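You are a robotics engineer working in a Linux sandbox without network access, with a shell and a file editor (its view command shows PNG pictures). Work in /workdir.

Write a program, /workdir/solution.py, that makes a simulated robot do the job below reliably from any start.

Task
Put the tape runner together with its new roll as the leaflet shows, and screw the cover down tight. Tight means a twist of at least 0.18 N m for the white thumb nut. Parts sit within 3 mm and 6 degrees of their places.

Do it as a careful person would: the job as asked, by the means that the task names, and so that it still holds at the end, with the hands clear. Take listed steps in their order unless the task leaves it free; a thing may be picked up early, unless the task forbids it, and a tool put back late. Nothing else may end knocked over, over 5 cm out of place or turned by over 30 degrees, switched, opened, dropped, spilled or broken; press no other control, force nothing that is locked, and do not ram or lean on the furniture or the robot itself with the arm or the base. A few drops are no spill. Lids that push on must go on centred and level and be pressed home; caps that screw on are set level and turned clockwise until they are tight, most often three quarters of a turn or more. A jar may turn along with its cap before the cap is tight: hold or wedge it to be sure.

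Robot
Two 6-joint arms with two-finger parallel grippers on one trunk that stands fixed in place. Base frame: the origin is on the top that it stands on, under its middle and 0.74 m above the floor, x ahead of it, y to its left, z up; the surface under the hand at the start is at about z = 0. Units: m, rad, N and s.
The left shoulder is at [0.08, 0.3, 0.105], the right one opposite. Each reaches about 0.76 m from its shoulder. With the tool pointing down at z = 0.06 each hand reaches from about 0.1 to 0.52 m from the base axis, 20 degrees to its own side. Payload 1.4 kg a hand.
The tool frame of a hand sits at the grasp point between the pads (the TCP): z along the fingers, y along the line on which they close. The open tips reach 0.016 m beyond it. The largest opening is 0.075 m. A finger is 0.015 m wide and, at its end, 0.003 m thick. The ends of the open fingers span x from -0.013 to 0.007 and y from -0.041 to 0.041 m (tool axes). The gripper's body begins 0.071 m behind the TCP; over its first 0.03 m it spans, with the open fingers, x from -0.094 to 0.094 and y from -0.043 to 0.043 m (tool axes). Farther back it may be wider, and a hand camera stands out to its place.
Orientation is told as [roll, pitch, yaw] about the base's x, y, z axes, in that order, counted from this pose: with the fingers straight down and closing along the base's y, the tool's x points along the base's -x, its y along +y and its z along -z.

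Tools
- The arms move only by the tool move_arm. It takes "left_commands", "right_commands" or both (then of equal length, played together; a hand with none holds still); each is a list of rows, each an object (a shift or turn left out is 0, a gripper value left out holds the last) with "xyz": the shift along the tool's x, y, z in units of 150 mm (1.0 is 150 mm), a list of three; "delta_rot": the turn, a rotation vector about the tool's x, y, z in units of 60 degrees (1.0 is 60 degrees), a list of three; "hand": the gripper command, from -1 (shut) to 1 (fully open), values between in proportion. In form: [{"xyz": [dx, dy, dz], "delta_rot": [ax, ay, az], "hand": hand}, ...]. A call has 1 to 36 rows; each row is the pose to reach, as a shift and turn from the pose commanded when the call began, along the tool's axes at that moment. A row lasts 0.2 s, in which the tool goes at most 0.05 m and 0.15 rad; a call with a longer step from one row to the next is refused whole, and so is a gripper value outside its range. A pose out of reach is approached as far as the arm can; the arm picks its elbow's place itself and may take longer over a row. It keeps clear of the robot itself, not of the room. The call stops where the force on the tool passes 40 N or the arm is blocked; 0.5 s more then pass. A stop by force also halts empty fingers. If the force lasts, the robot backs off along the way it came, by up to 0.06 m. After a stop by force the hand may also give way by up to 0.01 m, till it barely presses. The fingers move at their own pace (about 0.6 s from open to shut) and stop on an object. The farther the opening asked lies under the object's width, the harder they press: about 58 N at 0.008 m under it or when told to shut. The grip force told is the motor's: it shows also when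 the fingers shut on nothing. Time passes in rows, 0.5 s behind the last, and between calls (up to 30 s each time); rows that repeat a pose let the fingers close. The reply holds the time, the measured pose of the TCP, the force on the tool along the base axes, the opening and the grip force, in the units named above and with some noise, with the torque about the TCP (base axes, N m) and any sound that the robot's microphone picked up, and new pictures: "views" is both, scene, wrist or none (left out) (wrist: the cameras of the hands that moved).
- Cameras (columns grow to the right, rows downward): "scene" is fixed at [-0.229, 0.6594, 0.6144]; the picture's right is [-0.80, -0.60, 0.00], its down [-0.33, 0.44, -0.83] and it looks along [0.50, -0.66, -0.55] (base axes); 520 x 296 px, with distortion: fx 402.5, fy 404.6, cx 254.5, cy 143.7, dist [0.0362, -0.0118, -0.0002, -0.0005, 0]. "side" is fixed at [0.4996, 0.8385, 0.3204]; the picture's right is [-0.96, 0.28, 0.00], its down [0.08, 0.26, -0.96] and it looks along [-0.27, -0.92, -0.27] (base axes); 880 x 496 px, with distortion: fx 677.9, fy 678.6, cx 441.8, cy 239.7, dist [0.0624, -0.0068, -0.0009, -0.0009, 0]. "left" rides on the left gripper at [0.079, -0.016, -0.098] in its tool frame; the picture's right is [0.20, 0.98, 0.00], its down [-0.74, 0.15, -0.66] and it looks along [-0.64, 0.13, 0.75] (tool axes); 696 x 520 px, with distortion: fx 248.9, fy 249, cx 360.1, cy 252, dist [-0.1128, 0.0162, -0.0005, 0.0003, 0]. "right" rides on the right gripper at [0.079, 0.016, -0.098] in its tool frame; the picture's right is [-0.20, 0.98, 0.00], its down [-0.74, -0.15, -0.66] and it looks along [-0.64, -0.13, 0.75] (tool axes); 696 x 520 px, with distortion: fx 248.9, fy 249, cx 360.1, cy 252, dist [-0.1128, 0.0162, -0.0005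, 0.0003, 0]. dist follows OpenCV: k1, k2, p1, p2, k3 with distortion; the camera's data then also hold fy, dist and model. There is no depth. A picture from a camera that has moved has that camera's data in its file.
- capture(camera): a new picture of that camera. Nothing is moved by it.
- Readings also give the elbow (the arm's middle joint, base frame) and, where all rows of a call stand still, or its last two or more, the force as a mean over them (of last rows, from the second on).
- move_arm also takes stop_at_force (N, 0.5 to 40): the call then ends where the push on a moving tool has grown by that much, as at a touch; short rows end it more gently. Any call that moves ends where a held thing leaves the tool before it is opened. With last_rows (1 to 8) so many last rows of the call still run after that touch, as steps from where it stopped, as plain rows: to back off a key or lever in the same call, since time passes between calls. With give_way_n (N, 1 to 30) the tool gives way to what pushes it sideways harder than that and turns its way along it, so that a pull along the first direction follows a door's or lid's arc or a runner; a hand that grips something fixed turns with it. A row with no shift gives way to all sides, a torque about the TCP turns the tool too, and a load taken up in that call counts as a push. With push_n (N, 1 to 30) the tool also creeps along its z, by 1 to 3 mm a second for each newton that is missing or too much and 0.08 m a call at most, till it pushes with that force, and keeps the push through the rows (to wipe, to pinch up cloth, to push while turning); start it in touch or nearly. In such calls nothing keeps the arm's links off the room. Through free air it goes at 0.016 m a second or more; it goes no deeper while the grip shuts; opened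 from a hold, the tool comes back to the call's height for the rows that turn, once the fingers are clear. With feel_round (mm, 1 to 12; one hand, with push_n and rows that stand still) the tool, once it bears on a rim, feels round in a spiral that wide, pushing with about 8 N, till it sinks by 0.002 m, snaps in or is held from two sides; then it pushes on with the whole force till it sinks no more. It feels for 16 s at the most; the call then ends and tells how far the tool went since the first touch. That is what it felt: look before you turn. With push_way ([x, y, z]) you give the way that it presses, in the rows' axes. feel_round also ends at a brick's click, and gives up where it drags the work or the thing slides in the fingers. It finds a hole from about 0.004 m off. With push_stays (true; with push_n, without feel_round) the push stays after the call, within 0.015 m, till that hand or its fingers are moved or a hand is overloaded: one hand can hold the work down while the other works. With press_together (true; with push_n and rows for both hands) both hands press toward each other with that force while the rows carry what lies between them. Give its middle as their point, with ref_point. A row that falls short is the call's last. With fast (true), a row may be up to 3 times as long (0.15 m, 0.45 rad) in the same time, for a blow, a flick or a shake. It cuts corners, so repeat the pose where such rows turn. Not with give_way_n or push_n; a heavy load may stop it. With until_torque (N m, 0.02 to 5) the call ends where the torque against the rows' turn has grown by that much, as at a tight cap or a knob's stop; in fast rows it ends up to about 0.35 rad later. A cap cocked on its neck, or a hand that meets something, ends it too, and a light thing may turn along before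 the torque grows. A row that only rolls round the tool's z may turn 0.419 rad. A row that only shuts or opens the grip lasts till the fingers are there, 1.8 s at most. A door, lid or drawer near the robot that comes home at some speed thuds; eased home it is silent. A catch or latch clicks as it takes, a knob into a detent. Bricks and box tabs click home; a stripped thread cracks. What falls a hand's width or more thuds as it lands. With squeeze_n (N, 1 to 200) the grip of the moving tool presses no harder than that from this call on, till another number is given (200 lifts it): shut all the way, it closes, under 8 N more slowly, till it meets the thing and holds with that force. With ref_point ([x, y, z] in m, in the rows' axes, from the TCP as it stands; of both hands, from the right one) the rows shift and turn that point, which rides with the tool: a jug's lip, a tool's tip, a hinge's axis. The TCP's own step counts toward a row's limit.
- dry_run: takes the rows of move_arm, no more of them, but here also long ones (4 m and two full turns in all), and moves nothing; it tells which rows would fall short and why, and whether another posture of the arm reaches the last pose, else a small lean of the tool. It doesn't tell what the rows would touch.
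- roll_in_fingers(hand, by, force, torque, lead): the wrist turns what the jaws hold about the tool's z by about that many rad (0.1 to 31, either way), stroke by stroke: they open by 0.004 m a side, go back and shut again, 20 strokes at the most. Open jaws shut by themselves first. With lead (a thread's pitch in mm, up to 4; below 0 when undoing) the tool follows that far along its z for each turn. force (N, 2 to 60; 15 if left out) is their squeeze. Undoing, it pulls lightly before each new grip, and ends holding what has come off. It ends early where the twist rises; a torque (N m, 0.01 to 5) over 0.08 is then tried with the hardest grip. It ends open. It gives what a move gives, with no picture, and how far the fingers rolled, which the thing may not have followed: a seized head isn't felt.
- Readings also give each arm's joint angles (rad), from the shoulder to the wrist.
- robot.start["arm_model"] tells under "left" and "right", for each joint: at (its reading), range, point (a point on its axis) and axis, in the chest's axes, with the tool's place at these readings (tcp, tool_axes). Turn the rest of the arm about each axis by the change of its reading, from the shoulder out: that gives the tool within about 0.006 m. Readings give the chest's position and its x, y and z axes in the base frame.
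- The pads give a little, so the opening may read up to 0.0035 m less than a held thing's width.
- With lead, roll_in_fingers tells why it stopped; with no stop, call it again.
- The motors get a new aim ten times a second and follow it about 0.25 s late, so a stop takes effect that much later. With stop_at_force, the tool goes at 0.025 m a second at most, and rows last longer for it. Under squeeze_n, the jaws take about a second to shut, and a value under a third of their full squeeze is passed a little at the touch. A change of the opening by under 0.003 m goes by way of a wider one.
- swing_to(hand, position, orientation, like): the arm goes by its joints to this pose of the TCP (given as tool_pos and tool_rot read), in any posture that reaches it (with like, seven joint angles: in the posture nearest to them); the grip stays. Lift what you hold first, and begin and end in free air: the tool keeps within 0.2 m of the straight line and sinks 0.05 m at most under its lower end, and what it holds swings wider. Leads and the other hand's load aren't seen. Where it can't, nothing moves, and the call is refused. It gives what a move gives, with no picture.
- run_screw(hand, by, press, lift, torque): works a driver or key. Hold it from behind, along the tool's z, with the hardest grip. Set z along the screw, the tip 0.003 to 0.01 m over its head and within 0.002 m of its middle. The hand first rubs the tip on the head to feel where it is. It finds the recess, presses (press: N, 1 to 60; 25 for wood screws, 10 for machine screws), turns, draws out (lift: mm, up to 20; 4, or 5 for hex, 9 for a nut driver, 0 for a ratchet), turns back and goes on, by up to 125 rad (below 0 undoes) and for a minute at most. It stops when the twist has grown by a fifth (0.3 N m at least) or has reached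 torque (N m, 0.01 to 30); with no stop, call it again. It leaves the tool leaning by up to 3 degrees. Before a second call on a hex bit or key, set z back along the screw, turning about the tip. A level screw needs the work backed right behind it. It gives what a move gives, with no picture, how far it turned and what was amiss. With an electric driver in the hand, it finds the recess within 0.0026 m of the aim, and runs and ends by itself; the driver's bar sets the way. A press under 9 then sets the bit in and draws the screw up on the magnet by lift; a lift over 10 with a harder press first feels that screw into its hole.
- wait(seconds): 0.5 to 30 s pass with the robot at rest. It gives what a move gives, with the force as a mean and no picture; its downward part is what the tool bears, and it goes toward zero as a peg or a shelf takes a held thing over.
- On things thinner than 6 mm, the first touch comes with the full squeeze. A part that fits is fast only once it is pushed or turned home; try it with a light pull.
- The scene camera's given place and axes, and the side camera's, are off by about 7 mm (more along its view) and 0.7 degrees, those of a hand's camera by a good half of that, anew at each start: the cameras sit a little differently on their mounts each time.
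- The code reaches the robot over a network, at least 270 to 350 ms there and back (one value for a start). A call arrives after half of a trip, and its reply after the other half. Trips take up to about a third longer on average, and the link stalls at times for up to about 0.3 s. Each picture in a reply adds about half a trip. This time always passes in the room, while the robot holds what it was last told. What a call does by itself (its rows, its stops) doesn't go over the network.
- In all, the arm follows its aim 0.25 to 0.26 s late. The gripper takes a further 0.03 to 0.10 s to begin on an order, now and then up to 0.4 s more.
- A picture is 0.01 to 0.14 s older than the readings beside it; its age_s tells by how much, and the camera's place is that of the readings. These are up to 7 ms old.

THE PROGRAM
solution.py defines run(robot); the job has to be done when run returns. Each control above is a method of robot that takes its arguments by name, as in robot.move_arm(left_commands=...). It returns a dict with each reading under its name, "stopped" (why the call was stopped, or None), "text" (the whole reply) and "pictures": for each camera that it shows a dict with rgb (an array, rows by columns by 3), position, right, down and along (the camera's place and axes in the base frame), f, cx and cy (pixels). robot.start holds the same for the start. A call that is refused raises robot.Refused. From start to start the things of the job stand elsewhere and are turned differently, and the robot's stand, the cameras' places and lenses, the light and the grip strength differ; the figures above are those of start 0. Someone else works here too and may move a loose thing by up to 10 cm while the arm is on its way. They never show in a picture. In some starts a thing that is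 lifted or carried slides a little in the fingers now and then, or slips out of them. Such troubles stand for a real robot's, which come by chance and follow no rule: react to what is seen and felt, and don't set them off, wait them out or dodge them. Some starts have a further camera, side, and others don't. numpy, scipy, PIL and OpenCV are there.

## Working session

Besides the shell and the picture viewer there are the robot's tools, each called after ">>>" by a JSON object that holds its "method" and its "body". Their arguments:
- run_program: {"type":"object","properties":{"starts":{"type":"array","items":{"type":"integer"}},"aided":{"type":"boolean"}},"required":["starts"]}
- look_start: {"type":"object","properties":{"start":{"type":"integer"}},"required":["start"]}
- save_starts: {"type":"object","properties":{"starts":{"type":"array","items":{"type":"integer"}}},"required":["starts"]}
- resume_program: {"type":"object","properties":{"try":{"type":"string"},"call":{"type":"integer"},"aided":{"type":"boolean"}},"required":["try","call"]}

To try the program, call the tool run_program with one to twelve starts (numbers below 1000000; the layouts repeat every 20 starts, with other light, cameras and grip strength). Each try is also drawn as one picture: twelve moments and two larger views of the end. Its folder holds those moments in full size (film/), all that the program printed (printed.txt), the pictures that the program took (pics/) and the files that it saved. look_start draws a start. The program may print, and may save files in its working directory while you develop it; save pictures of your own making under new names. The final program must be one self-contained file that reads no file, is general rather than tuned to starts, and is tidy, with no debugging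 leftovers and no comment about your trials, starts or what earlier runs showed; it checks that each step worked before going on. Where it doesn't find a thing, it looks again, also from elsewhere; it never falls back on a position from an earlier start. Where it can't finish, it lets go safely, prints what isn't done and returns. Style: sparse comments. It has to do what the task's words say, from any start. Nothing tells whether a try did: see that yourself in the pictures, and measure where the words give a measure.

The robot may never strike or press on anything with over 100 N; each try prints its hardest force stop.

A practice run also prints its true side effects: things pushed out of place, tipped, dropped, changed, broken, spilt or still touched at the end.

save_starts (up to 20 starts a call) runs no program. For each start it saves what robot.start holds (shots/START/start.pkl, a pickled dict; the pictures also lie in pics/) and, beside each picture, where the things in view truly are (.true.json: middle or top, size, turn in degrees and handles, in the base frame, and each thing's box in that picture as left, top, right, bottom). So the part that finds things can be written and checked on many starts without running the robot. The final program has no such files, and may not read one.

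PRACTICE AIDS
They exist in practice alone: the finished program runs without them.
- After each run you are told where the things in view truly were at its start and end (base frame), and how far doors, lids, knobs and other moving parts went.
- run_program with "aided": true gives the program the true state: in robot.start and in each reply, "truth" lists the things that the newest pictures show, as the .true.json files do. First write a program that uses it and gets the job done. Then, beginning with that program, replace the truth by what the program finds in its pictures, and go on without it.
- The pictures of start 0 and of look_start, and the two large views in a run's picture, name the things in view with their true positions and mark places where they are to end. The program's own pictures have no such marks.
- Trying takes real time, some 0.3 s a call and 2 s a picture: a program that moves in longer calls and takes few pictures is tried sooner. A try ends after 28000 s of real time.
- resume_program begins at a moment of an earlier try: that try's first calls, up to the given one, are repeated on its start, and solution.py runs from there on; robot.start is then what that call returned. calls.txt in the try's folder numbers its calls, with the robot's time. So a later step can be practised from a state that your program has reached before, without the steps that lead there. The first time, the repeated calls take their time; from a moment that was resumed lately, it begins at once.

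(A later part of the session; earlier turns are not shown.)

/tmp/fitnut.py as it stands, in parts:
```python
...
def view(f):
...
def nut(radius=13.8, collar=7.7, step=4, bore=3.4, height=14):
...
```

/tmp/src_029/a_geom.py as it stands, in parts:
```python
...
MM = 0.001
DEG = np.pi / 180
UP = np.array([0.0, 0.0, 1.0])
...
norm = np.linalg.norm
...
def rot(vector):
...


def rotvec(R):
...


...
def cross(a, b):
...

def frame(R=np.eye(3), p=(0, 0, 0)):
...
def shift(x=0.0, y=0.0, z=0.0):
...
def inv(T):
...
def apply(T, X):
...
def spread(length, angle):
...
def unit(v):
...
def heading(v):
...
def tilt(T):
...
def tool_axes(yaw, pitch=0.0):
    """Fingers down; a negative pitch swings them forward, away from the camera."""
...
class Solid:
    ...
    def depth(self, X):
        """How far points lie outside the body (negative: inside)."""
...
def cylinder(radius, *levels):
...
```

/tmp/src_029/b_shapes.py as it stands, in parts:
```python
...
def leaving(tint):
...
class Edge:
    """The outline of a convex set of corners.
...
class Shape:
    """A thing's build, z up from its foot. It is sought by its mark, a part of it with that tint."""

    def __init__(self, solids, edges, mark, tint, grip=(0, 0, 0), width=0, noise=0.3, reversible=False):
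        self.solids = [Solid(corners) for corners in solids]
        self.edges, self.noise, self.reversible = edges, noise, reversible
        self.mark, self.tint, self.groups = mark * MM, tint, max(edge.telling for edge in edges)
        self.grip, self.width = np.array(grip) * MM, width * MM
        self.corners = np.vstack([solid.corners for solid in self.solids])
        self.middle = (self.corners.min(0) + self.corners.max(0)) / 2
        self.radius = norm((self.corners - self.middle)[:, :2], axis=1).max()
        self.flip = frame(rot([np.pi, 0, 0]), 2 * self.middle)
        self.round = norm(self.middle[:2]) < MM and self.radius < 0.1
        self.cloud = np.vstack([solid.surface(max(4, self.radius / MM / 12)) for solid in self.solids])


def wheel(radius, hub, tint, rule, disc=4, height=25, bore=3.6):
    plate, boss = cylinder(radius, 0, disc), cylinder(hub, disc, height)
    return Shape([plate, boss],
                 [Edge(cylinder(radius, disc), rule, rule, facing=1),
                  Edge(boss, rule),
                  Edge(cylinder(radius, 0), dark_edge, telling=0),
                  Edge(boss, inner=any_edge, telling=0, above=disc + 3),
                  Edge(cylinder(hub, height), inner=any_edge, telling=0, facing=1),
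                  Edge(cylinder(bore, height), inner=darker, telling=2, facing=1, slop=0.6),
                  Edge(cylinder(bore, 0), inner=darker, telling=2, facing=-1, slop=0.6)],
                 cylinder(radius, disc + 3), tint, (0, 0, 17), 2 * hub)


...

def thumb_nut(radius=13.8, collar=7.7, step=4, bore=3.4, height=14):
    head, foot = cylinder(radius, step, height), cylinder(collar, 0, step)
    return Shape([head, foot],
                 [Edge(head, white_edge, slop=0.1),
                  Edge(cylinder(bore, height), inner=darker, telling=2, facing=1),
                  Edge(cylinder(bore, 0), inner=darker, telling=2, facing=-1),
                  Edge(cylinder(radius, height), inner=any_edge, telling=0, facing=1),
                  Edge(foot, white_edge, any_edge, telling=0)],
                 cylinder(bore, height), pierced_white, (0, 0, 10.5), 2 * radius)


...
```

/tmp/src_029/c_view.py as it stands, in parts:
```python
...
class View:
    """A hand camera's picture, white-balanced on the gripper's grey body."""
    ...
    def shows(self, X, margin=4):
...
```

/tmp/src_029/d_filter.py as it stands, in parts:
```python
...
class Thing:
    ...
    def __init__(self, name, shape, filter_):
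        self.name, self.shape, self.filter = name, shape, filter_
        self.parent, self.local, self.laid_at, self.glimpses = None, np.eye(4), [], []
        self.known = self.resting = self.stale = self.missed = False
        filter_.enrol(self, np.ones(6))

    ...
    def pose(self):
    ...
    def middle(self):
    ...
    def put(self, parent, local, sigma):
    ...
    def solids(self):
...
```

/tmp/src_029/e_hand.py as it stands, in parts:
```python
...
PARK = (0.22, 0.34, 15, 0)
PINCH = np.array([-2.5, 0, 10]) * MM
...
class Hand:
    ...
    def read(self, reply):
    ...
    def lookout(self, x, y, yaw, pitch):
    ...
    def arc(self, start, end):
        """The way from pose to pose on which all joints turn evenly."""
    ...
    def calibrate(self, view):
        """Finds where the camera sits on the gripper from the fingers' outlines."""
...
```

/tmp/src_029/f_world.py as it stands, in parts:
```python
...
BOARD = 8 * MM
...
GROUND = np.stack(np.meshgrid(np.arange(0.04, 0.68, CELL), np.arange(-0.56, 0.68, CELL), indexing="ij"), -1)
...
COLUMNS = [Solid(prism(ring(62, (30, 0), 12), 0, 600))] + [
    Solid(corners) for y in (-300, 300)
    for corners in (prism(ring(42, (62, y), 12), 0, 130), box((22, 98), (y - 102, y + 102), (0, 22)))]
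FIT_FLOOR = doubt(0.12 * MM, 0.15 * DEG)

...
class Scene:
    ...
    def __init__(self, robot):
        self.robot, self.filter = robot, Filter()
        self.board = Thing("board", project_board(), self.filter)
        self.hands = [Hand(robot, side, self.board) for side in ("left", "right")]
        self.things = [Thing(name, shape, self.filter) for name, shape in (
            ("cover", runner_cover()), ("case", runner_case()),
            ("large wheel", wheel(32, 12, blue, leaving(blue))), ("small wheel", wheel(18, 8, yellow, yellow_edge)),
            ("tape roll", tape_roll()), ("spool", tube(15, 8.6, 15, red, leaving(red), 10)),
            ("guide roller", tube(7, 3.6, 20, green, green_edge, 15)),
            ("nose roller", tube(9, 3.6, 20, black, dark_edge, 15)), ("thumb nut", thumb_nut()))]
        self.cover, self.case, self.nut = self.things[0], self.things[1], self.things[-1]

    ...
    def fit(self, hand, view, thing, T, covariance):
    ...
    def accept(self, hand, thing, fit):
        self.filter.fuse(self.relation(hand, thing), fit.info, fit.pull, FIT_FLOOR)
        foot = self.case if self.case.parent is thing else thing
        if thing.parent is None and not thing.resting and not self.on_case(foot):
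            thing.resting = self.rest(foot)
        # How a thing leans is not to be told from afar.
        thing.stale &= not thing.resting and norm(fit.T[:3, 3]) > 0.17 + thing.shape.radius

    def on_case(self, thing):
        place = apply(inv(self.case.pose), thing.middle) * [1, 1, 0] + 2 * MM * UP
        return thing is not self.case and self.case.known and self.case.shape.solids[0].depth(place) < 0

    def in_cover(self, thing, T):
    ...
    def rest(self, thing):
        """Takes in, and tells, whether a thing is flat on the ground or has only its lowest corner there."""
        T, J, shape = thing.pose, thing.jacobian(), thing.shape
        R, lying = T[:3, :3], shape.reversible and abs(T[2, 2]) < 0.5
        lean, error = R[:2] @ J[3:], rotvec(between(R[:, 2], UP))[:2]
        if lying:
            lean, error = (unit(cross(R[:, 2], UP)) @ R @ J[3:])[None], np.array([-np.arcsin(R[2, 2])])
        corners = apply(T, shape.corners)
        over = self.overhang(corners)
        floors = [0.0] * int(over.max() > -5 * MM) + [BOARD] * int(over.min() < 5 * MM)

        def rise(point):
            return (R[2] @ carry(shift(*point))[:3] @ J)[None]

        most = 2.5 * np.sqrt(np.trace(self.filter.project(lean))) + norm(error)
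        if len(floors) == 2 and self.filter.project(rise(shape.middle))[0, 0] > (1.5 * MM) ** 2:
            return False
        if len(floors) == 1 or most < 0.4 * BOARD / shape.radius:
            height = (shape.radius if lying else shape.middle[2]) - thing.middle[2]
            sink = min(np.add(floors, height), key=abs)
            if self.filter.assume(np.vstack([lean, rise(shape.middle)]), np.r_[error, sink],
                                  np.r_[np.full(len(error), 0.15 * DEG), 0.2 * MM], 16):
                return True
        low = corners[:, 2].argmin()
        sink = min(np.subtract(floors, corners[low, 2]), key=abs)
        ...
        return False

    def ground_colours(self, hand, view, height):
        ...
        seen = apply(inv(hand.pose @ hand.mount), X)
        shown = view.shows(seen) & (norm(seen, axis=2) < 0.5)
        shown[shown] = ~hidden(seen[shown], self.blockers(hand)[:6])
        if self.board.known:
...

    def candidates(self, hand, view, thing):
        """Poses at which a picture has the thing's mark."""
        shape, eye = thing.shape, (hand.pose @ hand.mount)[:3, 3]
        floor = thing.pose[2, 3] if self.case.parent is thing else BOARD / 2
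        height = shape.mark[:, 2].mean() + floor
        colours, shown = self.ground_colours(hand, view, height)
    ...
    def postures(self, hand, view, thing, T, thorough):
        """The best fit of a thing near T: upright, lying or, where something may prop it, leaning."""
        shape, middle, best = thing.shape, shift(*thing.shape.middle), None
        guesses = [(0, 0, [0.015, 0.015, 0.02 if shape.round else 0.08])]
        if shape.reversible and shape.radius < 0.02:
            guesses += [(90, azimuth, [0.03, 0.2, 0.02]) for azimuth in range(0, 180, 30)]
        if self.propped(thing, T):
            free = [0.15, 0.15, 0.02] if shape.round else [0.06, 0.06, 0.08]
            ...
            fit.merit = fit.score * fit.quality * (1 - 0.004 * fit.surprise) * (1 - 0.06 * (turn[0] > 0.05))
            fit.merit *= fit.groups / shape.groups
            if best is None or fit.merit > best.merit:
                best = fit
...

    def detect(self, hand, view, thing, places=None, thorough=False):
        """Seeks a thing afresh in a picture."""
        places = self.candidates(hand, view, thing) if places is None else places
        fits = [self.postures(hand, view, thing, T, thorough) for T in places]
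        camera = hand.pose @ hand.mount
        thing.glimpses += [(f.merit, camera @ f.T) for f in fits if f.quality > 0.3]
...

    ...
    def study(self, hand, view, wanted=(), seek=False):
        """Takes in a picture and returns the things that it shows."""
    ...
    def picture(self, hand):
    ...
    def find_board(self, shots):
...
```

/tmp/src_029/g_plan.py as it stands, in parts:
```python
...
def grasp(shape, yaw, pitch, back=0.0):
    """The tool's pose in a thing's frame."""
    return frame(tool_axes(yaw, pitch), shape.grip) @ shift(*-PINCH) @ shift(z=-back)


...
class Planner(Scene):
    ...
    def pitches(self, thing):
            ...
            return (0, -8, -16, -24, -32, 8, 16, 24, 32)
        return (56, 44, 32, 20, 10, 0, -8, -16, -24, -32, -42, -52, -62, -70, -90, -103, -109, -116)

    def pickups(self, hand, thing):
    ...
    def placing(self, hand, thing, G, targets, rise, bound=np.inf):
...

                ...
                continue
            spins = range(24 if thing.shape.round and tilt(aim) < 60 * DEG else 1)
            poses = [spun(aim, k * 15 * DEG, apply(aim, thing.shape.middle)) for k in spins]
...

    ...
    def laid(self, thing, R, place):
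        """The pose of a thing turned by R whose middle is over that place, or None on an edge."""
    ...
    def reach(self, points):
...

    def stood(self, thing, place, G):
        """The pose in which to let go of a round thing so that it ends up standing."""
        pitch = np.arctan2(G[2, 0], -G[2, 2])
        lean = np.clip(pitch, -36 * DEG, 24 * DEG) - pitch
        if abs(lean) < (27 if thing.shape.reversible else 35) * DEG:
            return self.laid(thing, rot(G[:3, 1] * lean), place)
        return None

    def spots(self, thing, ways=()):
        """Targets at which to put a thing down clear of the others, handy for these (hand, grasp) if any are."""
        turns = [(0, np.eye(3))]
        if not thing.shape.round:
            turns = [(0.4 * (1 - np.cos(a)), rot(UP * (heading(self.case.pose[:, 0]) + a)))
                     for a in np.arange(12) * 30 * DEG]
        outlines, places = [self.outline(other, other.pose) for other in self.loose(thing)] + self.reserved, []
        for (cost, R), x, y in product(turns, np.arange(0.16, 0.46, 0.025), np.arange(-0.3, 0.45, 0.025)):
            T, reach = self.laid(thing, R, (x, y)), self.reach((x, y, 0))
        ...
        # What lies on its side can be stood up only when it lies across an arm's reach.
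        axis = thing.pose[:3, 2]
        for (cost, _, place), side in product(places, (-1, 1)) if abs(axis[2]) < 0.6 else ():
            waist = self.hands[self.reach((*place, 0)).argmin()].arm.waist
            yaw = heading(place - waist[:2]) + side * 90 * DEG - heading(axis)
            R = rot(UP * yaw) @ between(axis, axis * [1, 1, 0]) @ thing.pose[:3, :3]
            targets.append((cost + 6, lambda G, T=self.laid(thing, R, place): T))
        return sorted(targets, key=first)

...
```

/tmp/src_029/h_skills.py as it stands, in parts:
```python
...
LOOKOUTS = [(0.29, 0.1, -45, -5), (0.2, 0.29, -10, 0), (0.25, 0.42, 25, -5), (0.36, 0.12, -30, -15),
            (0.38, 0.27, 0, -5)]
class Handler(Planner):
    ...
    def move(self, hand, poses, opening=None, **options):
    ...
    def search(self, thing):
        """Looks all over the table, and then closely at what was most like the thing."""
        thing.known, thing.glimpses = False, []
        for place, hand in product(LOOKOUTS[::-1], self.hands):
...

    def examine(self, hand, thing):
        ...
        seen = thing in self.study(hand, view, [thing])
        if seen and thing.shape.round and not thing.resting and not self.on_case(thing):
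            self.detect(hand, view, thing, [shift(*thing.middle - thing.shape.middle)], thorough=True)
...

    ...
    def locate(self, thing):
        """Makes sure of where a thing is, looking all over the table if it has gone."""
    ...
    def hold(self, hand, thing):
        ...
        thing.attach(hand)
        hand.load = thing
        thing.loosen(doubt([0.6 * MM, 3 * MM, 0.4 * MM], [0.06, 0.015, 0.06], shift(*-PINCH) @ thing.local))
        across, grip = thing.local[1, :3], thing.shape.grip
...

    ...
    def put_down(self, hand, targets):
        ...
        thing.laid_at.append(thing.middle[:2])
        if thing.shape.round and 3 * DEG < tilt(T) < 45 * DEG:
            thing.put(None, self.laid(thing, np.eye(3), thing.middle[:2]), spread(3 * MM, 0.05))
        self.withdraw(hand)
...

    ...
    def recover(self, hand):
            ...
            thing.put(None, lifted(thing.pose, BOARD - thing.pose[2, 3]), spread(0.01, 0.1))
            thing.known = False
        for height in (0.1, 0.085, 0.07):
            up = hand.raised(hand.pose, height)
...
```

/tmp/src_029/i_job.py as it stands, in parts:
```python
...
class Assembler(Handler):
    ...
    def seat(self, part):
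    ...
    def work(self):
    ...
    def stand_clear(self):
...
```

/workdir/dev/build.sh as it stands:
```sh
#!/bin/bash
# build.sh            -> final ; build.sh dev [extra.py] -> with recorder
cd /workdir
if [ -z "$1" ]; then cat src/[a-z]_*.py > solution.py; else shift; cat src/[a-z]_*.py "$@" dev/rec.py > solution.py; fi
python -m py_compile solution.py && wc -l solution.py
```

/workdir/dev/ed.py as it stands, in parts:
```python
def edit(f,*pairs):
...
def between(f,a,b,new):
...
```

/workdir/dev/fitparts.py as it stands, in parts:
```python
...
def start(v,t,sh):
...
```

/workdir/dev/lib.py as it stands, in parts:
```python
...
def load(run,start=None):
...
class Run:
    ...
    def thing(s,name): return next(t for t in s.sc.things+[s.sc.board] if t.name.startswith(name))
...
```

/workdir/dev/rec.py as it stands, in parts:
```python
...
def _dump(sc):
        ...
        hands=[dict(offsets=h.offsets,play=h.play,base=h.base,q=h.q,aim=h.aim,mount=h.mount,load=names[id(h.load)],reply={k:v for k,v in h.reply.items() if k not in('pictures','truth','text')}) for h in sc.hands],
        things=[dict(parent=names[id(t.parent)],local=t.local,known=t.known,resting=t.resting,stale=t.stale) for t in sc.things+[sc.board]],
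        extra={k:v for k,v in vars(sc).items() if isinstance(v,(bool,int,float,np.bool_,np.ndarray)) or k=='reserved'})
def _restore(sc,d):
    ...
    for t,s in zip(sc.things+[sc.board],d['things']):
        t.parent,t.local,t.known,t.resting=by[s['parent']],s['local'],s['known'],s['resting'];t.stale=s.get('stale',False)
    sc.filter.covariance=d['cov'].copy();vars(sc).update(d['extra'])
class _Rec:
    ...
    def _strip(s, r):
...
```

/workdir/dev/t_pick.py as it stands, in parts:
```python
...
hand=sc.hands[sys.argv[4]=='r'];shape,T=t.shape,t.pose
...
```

```bash
cd /workdir; python - <<'E'
exec(open('dev/ed.py').read())
edit('b_shapes.py',
'''    """A thing's build, z up from its foot. It is sought by its mark, a part of it with that tint."""

    def __init__(self, solids, edges, mark, tint, grip=(0, 0, 0), width=0, noise=0.3, reversible=False):
''','''    """A thing's build, z up from its foot. It is sought by its mark, a part of it with that tint.

    A round one lies on its side at the tilt side, and falls back on its foot from the tilt steady.
    """

    def __init__(self, solids, edges, mark, tint, grip=(0, 0, 0), width=0, noise=0.3, reversible=False,
                 side=90, steady=27):
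''',
'''        self.grip, self.width = np.array(grip) * MM, width * MM
''','''        self.grip, self.width = np.array(grip) * MM, width * MM
        self.side, self.steady = side * DEG, steady * DEG
''',
'def wheel(radius, hub, tint, rule, disc=4,','def wheel(radius, hub, steady, tint, rule, disc=4,',
'''                  Edge(boss, rule),
''','''                  Edge(cylinder(radius, 0), rule, rule, facing=-1),
                  Edge(boss, rule),
''',
'''                 cylinder(radius, disc + 3), tint, (0, 0, 17), 2 * hub)''',
'''                 cylinder(radius, disc + 3), tint, (0, 0, 17), 2 * hub,
                 side=90 + np.arctan2(radius - hub, height - disc) / DEG, steady=steady)''',
'collar=7.7','collar=10',
'''                  Edge(cylinder(radius, height), inner=any_edge, telling=0, facing=1),
                  Edge(foot, white_edge, any_edge, telling=0)],
                 cylinder(bore, height), pierced_white, (0, 0, 10.5), 2 * radius)''',
'''                  Edge(cylinder(collar, 0), white_edge, any_edge, telling=2, facing=-1),
                  Edge(cylinder(radius, height), inner=any_edge, telling=0, facing=1),
                  Edge(cylinder(radius, step), inner=any_edge, telling=0, facing=-1),
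                  Edge(foot, white_edge, telling=0)],
                 cylinder(bore, height), pierced_white, (0, 0, 10.5), 2 * radius, steady=35)''')
edit('d_filter.py','self.stale = self.missed = False','self.stale = self.missed = self.fallen = False')
edit('f_world.py',
'''FIT_FLOOR =''','''FREE = np.all([column.depth(np.insert(GROUND, 2, 0.01, 2)) > 4 * MM for column in COLUMNS], 0)
FIT_FLOOR =''',
'''            ("large wheel", wheel(32, 12, blue, leaving(blue))), ("small wheel", wheel(18, 8, yellow, yellow_edge)),
''','''            ("large wheel", wheel(32, 12, 64, blue, leaving(blue))),
            ("small wheel", wheel(18, 8, 48, yellow, yellow_edge)),
''',
'''        if thing.parent is None and not thing.resting and not self.on_case(foot):
''','''        if thing.parent is None and not thing.resting and not self.on_case(foot):
''',
'''        thing.stale &= not thing.resting and norm(fit.T[:3, 3]) > 0.17 + thing.shape.radius

    def on_case(self, thing):
        place = apply(inv(self.case.pose), thing.middle) * [1, 1, 0] + 2 * MM * UP
        return thing is not self.case and self.case.known and self.case.shape.solids[0].depth(place) < 0
''','''        thing.stale &= (thing.fallen or not thing.resting) and norm(fit.T[:3, 3]) > 0.17 + thing.shape.radius

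    def on_case(self, thing, place=None):
        place = apply(inv(self.case.pose), thing.middle if place is None else place) * [1, 1, 0] + 2 * MM * UP
        return thing is not self.case and self.case.known and self.case.shape.solids[0].depth(place) < 0
''',
'''        R, lying = T[:3, :3], shape.reversible and abs(T[2, 2]) < 0.5
        lean, error = R[:2] @ J[3:], rotvec(between(R[:, 2], UP))[:2]
        if lying:
            lean, error = (unit(cross(R[:, 2], UP)) @ R @ J[3:])[None], np.array([-np.arcsin(R[2, 2])])
''','''        R, posture = T[:3, :3], min((0, shape.side, np.pi), key=lambda angle: abs(angle - tilt(T)))
        lean, error = R[:2] @ J[3:], rotvec(between(R[:, 2], UP * np.cos(posture)))[:2]
        if posture == shape.side:
            lean, error = (unit(cross(R[:, 2], UP)) @ R @ J[3:])[None], np.array([tilt(T) - posture])
''',
'''            height = (shape.radius if lying else shape.middle[2]) - thing.middle[2]
''','''            height = ((shape.middle - shape.corners) @ [np.sin(posture), 0, np.cos(posture)]).max() - thing.middle[2]
''',
'''        shown = view.shows(seen) & (norm(seen, axis=2) < 0.5)
''','''        shown = FREE & view.shows(seen) & (norm(seen, axis=2) < 0.5)
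''',
'''    def candidates(self, hand, view, thing):
        """Poses at which a picture has the thing's mark."""
        shape, eye = thing.shape, (hand.pose @ hand.mount)[:3, 3]
        floor = thing.pose[2, 3] if self.case.parent is thing else BOARD / 2
''','''    def candidates(self, hand, view, thing, floor):
        """Poses on a floor at which a picture has the thing's mark."""
        shape, eye = thing.shape, (hand.pose @ hand.mount)[:3, 3]
''',
'''        """The best fit of a thing near T: upright, lying or, where something may prop it, leaning."""
''','''        """The best fit of a thing near T: upright, overturned or, where something may prop it, leaning."""
''',
'''        if shape.reversible and shape.radius < 0.02:
            guesses += [(90, azimuth, [0.03, 0.2, 0.02]) for azimuth in range(0, 180, 30)]
''','''        if shape.round and thing.fallen or shape.reversible and shape.radius < 0.02:
            guesses += [(shape.side / DEG, azimuth, [0.03, 0.2, 0.02])
                        for azimuth in range(0, 180 if shape.reversible else 360, 30)]
            guesses += [(180, 0, [0.04, 0.04, 0.02])] * (not shape.reversible)
''',
'''            fit.merit *= fit.groups / shape.groups
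''','''            # From below the nut shows the edges of its top side, and its collar besides.
            fit.merit *= fit.groups / shape.groups * (1.2 if thing is self.nut and lean == 180 else 1)
''',
'''        places = self.candidates(hand, view, thing) if places is None else places
        fits = [self.postures(hand, view, thing, T, thorough) for T in places]
''','''        if places is None:
            places = self.candidates(hand, view, thing, thing.pose[2, 3] if self.case.parent is thing else BOARD / 2)
            places += [T for floor in (0.025, 0.044) if thing.fallen for T in self.candidates(hand, view, thing, floor)
                       if self.on_case(thing, apply(T, thing.shape.middle))]
        fits = [self.postures(hand, view, thing, T, thorough or thing.fallen) for T in places]
''')
edit('g_plan.py',
'''    """The tool's pose in a thing's frame."""
    return frame(tool_axes(yaw, pitch), shape.grip) @ shift(*-PINCH) @ shift(z=-back)
''','''    """The tool's pose in a thing's frame. From below, it takes the thing by its foot."""
    point = shape.grip if abs(pitch) < 130 * DEG else apply(shape.flip, shape.grip)
    return frame(tool_axes(yaw, pitch), point) @ shift(*-PINCH) @ shift(z=-back)
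''',
'''        return (56, 44, 32, 20, 10, 0, -8, -16, -24, -32, -42, -52, -62, -70, -90, -103, -109, -116)
''','''        pitches = np.array([56, 44, 32, 20, 10, 0, -8, -16, -24, -32, -42, -52, -62, -70, -90, -103, -109, -116])
        return pitches + np.sign(pitches) * max(tilt(thing.pose) / DEG - 90, 0)
''',
'tilt(aim) < 60 * DEG','tilt(aim) < 70 * DEG')
between('g_plan.py','    def stood(','    def spots(','''    def stood(self, thing, place, G):
        """The pose in which to let go of a round thing so that it ends up standing."""
        pitch = np.arctan2(G[2, 0], -G[2, 2])
        lean = np.clip(pitch, -36 * DEG, 24 * DEG) - pitch
        return self.laid(thing, rot(G[:3, 1] * lean), place) if abs(lean) < thing.shape.steady else None

    def sided(self, thing, place, yaw, G):
        """The pose in which to let go of an overturned thing so that it lies on its side, pointing along yaw."""
        pitch, side = np.arctan2(G[2, 0], -G[2, 2]), thing.shape.side
        lean = np.clip(pitch - np.sign(pitch) * side, -40 * DEG, 40 * DEG) - pitch
        if abs(pitch) < 40 * DEG or abs(lean) > side + 15 * DEG:
            return None
        R = rot(G[:3, 1] * lean)
        return self.laid(thing, rot(UP * (yaw - heading(R[:, 2]))) @ R, place)

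''')
edit('g_plan.py',
'''        axis = thing.pose[:3, 2]
        for (cost, _, place), side in product(places, (-1, 1)) if abs(axis[2]) < 0.6 else ():
            waist = self.hands[self.reach((*place, 0)).argmin()].arm.waist
            yaw = heading(place - waist[:2]) + side * 90 * DEG - heading(axis)
            R = rot(UP * yaw) @ between(axis, axis * [1, 1, 0]) @ thing.pose[:3, :3]
            targets.append((cost + 6, lambda G, T=self.laid(thing, R, place): T))
''','''        for (cost, _, place), turn in product(places, (-90 * DEG, 90 * DEG)):
            waist = self.hands[self.reach((*place, 0)).argmin()].arm.waist
            targets.append((cost + 6, partial(self.sided, thing, place, heading(place - waist[:2]) + turn)))
''')
edit('h_skills.py',
'thing.known, thing.glimpses = False, []','thing.known, thing.fallen, thing.glimpses = False, True, []',
'if seen and thing.shape.round and not thing.resting and not self.on_case(thing):','if seen and thing.shape.round and (thing.fallen or not thing.resting and not self.on_case(thing)):',
'''        hand.load = thing
''','''        hand.load, thing.fallen = thing, False
''',
'''        if thing.shape.round and 3 * DEG < tilt(T) < 45 * DEG:
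''','''        thing.fallen = tilt(T) > 20 * DEG
        if thing.shape.round and 3 * DEG < tilt(T) < 70 * DEG:
''',
'''            thing.known = False
        for height''','''            thing.known, thing.fallen = False, True
        for height''')
E
sed -i "s/stale=t.stale)/stale=t.stale,fallen=t.fallen)/; s/t.stale=s.get('stale',False)/t.stale=s.get('stale',False);t.fallen=s.get('fallen',False)/" dev/rec.py
grep -n "fallen" dev/rec.py | cut -c1-120; cat dev/t_step.py dev/t_pick.py dev/t_redetect.py
```

```text
10:        things=[dict(parent=names[id(t.parent)],local=t.local,known=t.known,resting=t.resting,stale=t.stale,fallen=t.
17:        t.parent,t.local,t.known,t.resting=by[s['parent']],s['local'],s['known'],s['resting'];t.stale=s.get('stale',F
# what would the program do at these recorded moments?
import sys,time
exec(open('/workdir/dev/lib.py').read())
np.set_printoptions(precision=3,suppress=True)
R=Run(int(sys.argv[1]),int(sys.argv[2]));sc=R.sc
class Done(Exception): pass
f=lambda T:(T[:3,3].round(3),round(np.arcsin(T[2,0])/DEG),round(heading(-T[:2,0])/DEG))
def drive(hand,goal,opening=None):
    if distance(goal,hand.lookout(*PARK))<.01:
        if distance(goal,hand.pose)>.02: hand.q=hand.joints(goal)[0];hand.nudge(np.zeros(18))
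        return
    if opening: hand.opening=min(opening,hand.opening)
    print('  drive',hand.side,f(goal),'route',len(sc.route(hand,goal,opening) or []));raise Done
sc.drive=drive
tr=sc.transfer
def transfer(t,*a):
    t0=time.time();r=tr(t,*a)
    print('  plan',t.name,*((round(r[0],1),r[1].side,f(t.pose@r[2]),'->',f(r[3]@r[2]),'lean',round(tilt(r[3])/DEG)) if r[1] else ('none',)),'%.1fs'%(time.time()-t0));return r
sc.transfer=transfer
for n in sys.argv[3:]:
    restore(sc,R.states[('at',int(n))]);print(n);t0=time.time()
    try:
        for _ in range(2): sc.step()
    except Done: pass
    except Setback as e: print(e)
    print('  %.1fs'%(time.time()-t0))
import sys
exec(open('/workdir/dev/lib.py').read())
np.set_printoptions(precision=3,suppress=True)
R=Run(int(sys.argv[1]),int(sys.argv[2]))
sc=R.sc;k=[k for k in R.states if isinstance(k,tuple)][-1 if len(sys.argv)<6 else int(sys.argv[5])];restore(sc,R.states[k])
t=R.thing(sys.argv[3]);print(k,t.pose,t.stale,t.known,tilt(t.pose)/DEG,t.middle)
print(tru(R.log[k[1]][2]['truth'],t.name))
hand=sc.hands[sys.argv[4]=='r'];shape,T=t.shape,t.pose
obstacles, cloud = sc.obstacles(hand, t, others=False), hand_cloud(gape(shape))
own = Obstacles([(lifted(pose, 1), solid) for pose, solid in t.solids()])
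yaws = np.arange(24) * 15 * DEG+ heading(T[2, :2])
print([(round(c,1),round(slant(G)/DEG)) for c,G in sc.pickups(hand,t)])
for pitch in sc.pitches(t):
  for k,yaw in enumerate(yaws):
    for back in (0,2*MM,4*MM):
        G=grasp(shape,yaw,pitch*DEG,back)
        if abs((T@G)[2,1])>.4: continue
        P=T@G;q,sl=hand.joints(P)
        if sl<0 or hand.headroom(q)<-.015: continue
        print(pitch,k,back,'roll %.2f'%P[2,1],'pitch %.0f yaw %.0f'%(np.arcsin(P[2,0])/DEG,heading(-P[:2,0])/DEG),'slack %.2f room %.3f strain %.1f %.1f'%(sl,hand.headroom(q),sc.strain(hand,P),sc.strain(hand,P,lifted(P,.025),P@shift(z=-HOVER))),'gap %.1f own %.1f'%(obstacles.gap(apply(P,cloud))/MM,own.gap(apply(lifted(P,1),cloud))/MM),'acc %.1f'%sc.access(hand,obstacles,cloud,P,.025))
# re-detect the runner (open or closed) from scratch in recorded pictures
from lib import *
import sys,time
np.set_printoptions(precision=1,suppress=True,linewidth=200)
run=int(sys.argv[1])
for s in sys.argv[2:]:
    R=Run(run,int(s));ns=[n for n in R.states if isinstance(n,int) and n>10]
    for n in ns[::max(1,len(ns)//14)]+ns[-3:]:
        sc,h,v=R.at(n)
        t=sc.base
        if not sc.fitted or not t.known: continue
        sc.study(h,v,[t]);f=sc.measure(h,v,t);T0=t.pose.copy();d=norm(f.T[:3,3])
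        t.local=shift(.06,.05)@t.local;t.known=False
        ok=sc.detect(h,v,t);e=untwist(inv(T0)@t.pose)
        print(s,n,t.name,sc.fitted,'load',h.load and h.load.name,f'q{f.quality:.2f} sh{f.share:.2f} g{f.groups} d{d:.2f}',ok,*( (e[:3]*1000,e[3:]/DEG,t.resting,t.stale) if ok else ()))
```

```bash
cd /workdir; cat > dev/x_nut.py <<'E'

import pickle
def run(robot):
    "goes on with a closed runner and a fresh mind"
    now=robot.start
    robot.start=st=pickle.load(open('/workdir/shots/201/start.pkl','rb'));robot.log[0]=('start',{},robot._strip(st))
    sc=Assembler(robot);shots=[];robot.sc=sc
    for h in sc.hands:
        h.calibrate(View(st['pictures'][h.side]));h.read(now);h.aim=h.reading
    for h in sc.hands:
        for pose in LOOKOUTS[:2]+[PARK]:
            sc.move(h,h.arc(h.pose,h.lookout(*pose)),rest=2);shots.append((h,h.reply,sc.picture(h)))
    sc.find_board(shots)
    for h,reply,v in shots:
        h.read(reply);sc.study(h,v,[sc.cover])
    sc.locate(sc.cover)
    sc.case.put(sc.cover,shift(z=-5.2*MM),spread(.3*MM,.003))
    for p in sc.parts[:6]: p.put(sc.case,inv(sc.case.pose)@sc.seat(p),spread(.3*MM,.003))
    sc.fitted=7;sc.nut.fallen=True;sc.nut.local=shift(.19,-.15,.008)
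    sc.work();sc.stand_clear();print('tight',sc.tight)
E
dev/build.sh dev dev/x_nut.py; cat dev/tr.sh dev/ov.sh
```

```text
2307 solution.py
#!/bin/bash
# tr.sh RUN START FROM TO : trace lines by call number
awk -v a=$3 -v b=$4 '{ if (match($0,/^(#|   )[0-9]+/)) { n=substr($0,RSTART,RLENGTH); gsub(/[# ]/,"",n); n=n+0 } if (n>=a && n<=b) print }' /workdir/runs/$(printf %03d $1)_start$2/trace.txt | sed -E 's/  +/ /g; s/\[ /[/g; s/ \]/]/g; s/; the commanded.*//' | cut -c1-${5:-170}
#!/bin/bash
grep -v '^   [0-9]' /workdir/runs/$(printf %03d $1)_start$2/trace.txt | grep -v -E 'line_up| hold | release | present |step$| take |recover| pick |fit_part' | cut -c1-110
```

>>> {"method": "resume_program", "body": {"try": "029_start201", "call": 272, "aided": true}}

```text
start 201: the program ran to its end; ended at 968 s after 218 calls; force stops 0; side effects: none; picture: runs/032_start201/film.png
truly, at the start (base frame, m): tape runner case middle [0.212, -0.035, 0.031], turned -84.0 degrees; large drive wheel middle [0.244, 0.287, 0.021], turned -77.0 degrees; small drive wheel middle [0.337, 0.302, 0.021], turned 70.0 degrees; new tape roll middle [0.485, 0.158, 0.016], turned 4.0 degrees; red winding spool middle [0.458, 0.324, 0.016], turned 146.0 degrees; black nose roller middle [0.382, 0.171, 0.018], turned -33.0 degrees; green guide roller middle [0.456, 0.109, 0.018], turned -79.0 degrees; tape runner cover middle [0.445, -0.021, 0.031], turned -90.0 degrees; white thumb nut middle [0.164, -0.171, 0.007], turned 165.0 degrees; runner project board middle [0.37, 0.09, 0.004], turned -90.0 degrees; leaflet middle [0.633, 0.11, 0.133], turned -91.0 degrees
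truly, at the end (base frame, m): tape runner case middle [0.272, -0.021, 0.033], turned -84.0 degrees; black nose roller middle [0.264, 0.061, 0.023], turned -89.0 degrees; green guide roller middle [0.272, 0.026, 0.023], turned -119.0 degrees; tape runner cover middle [0.273, -0.021, 0.035], turned -85.0 degrees; white thumb nut middle [0.277, -0.064, 0.051], turned -171.0 degrees; runner project board middle [0.37, 0.09, 0.004], turned -90.0 degrees
Setback: there is too little room.
The thumb nut takes 0.35 N m more than in running down.
tight True
calls 218 pics 42 cpu 30
```

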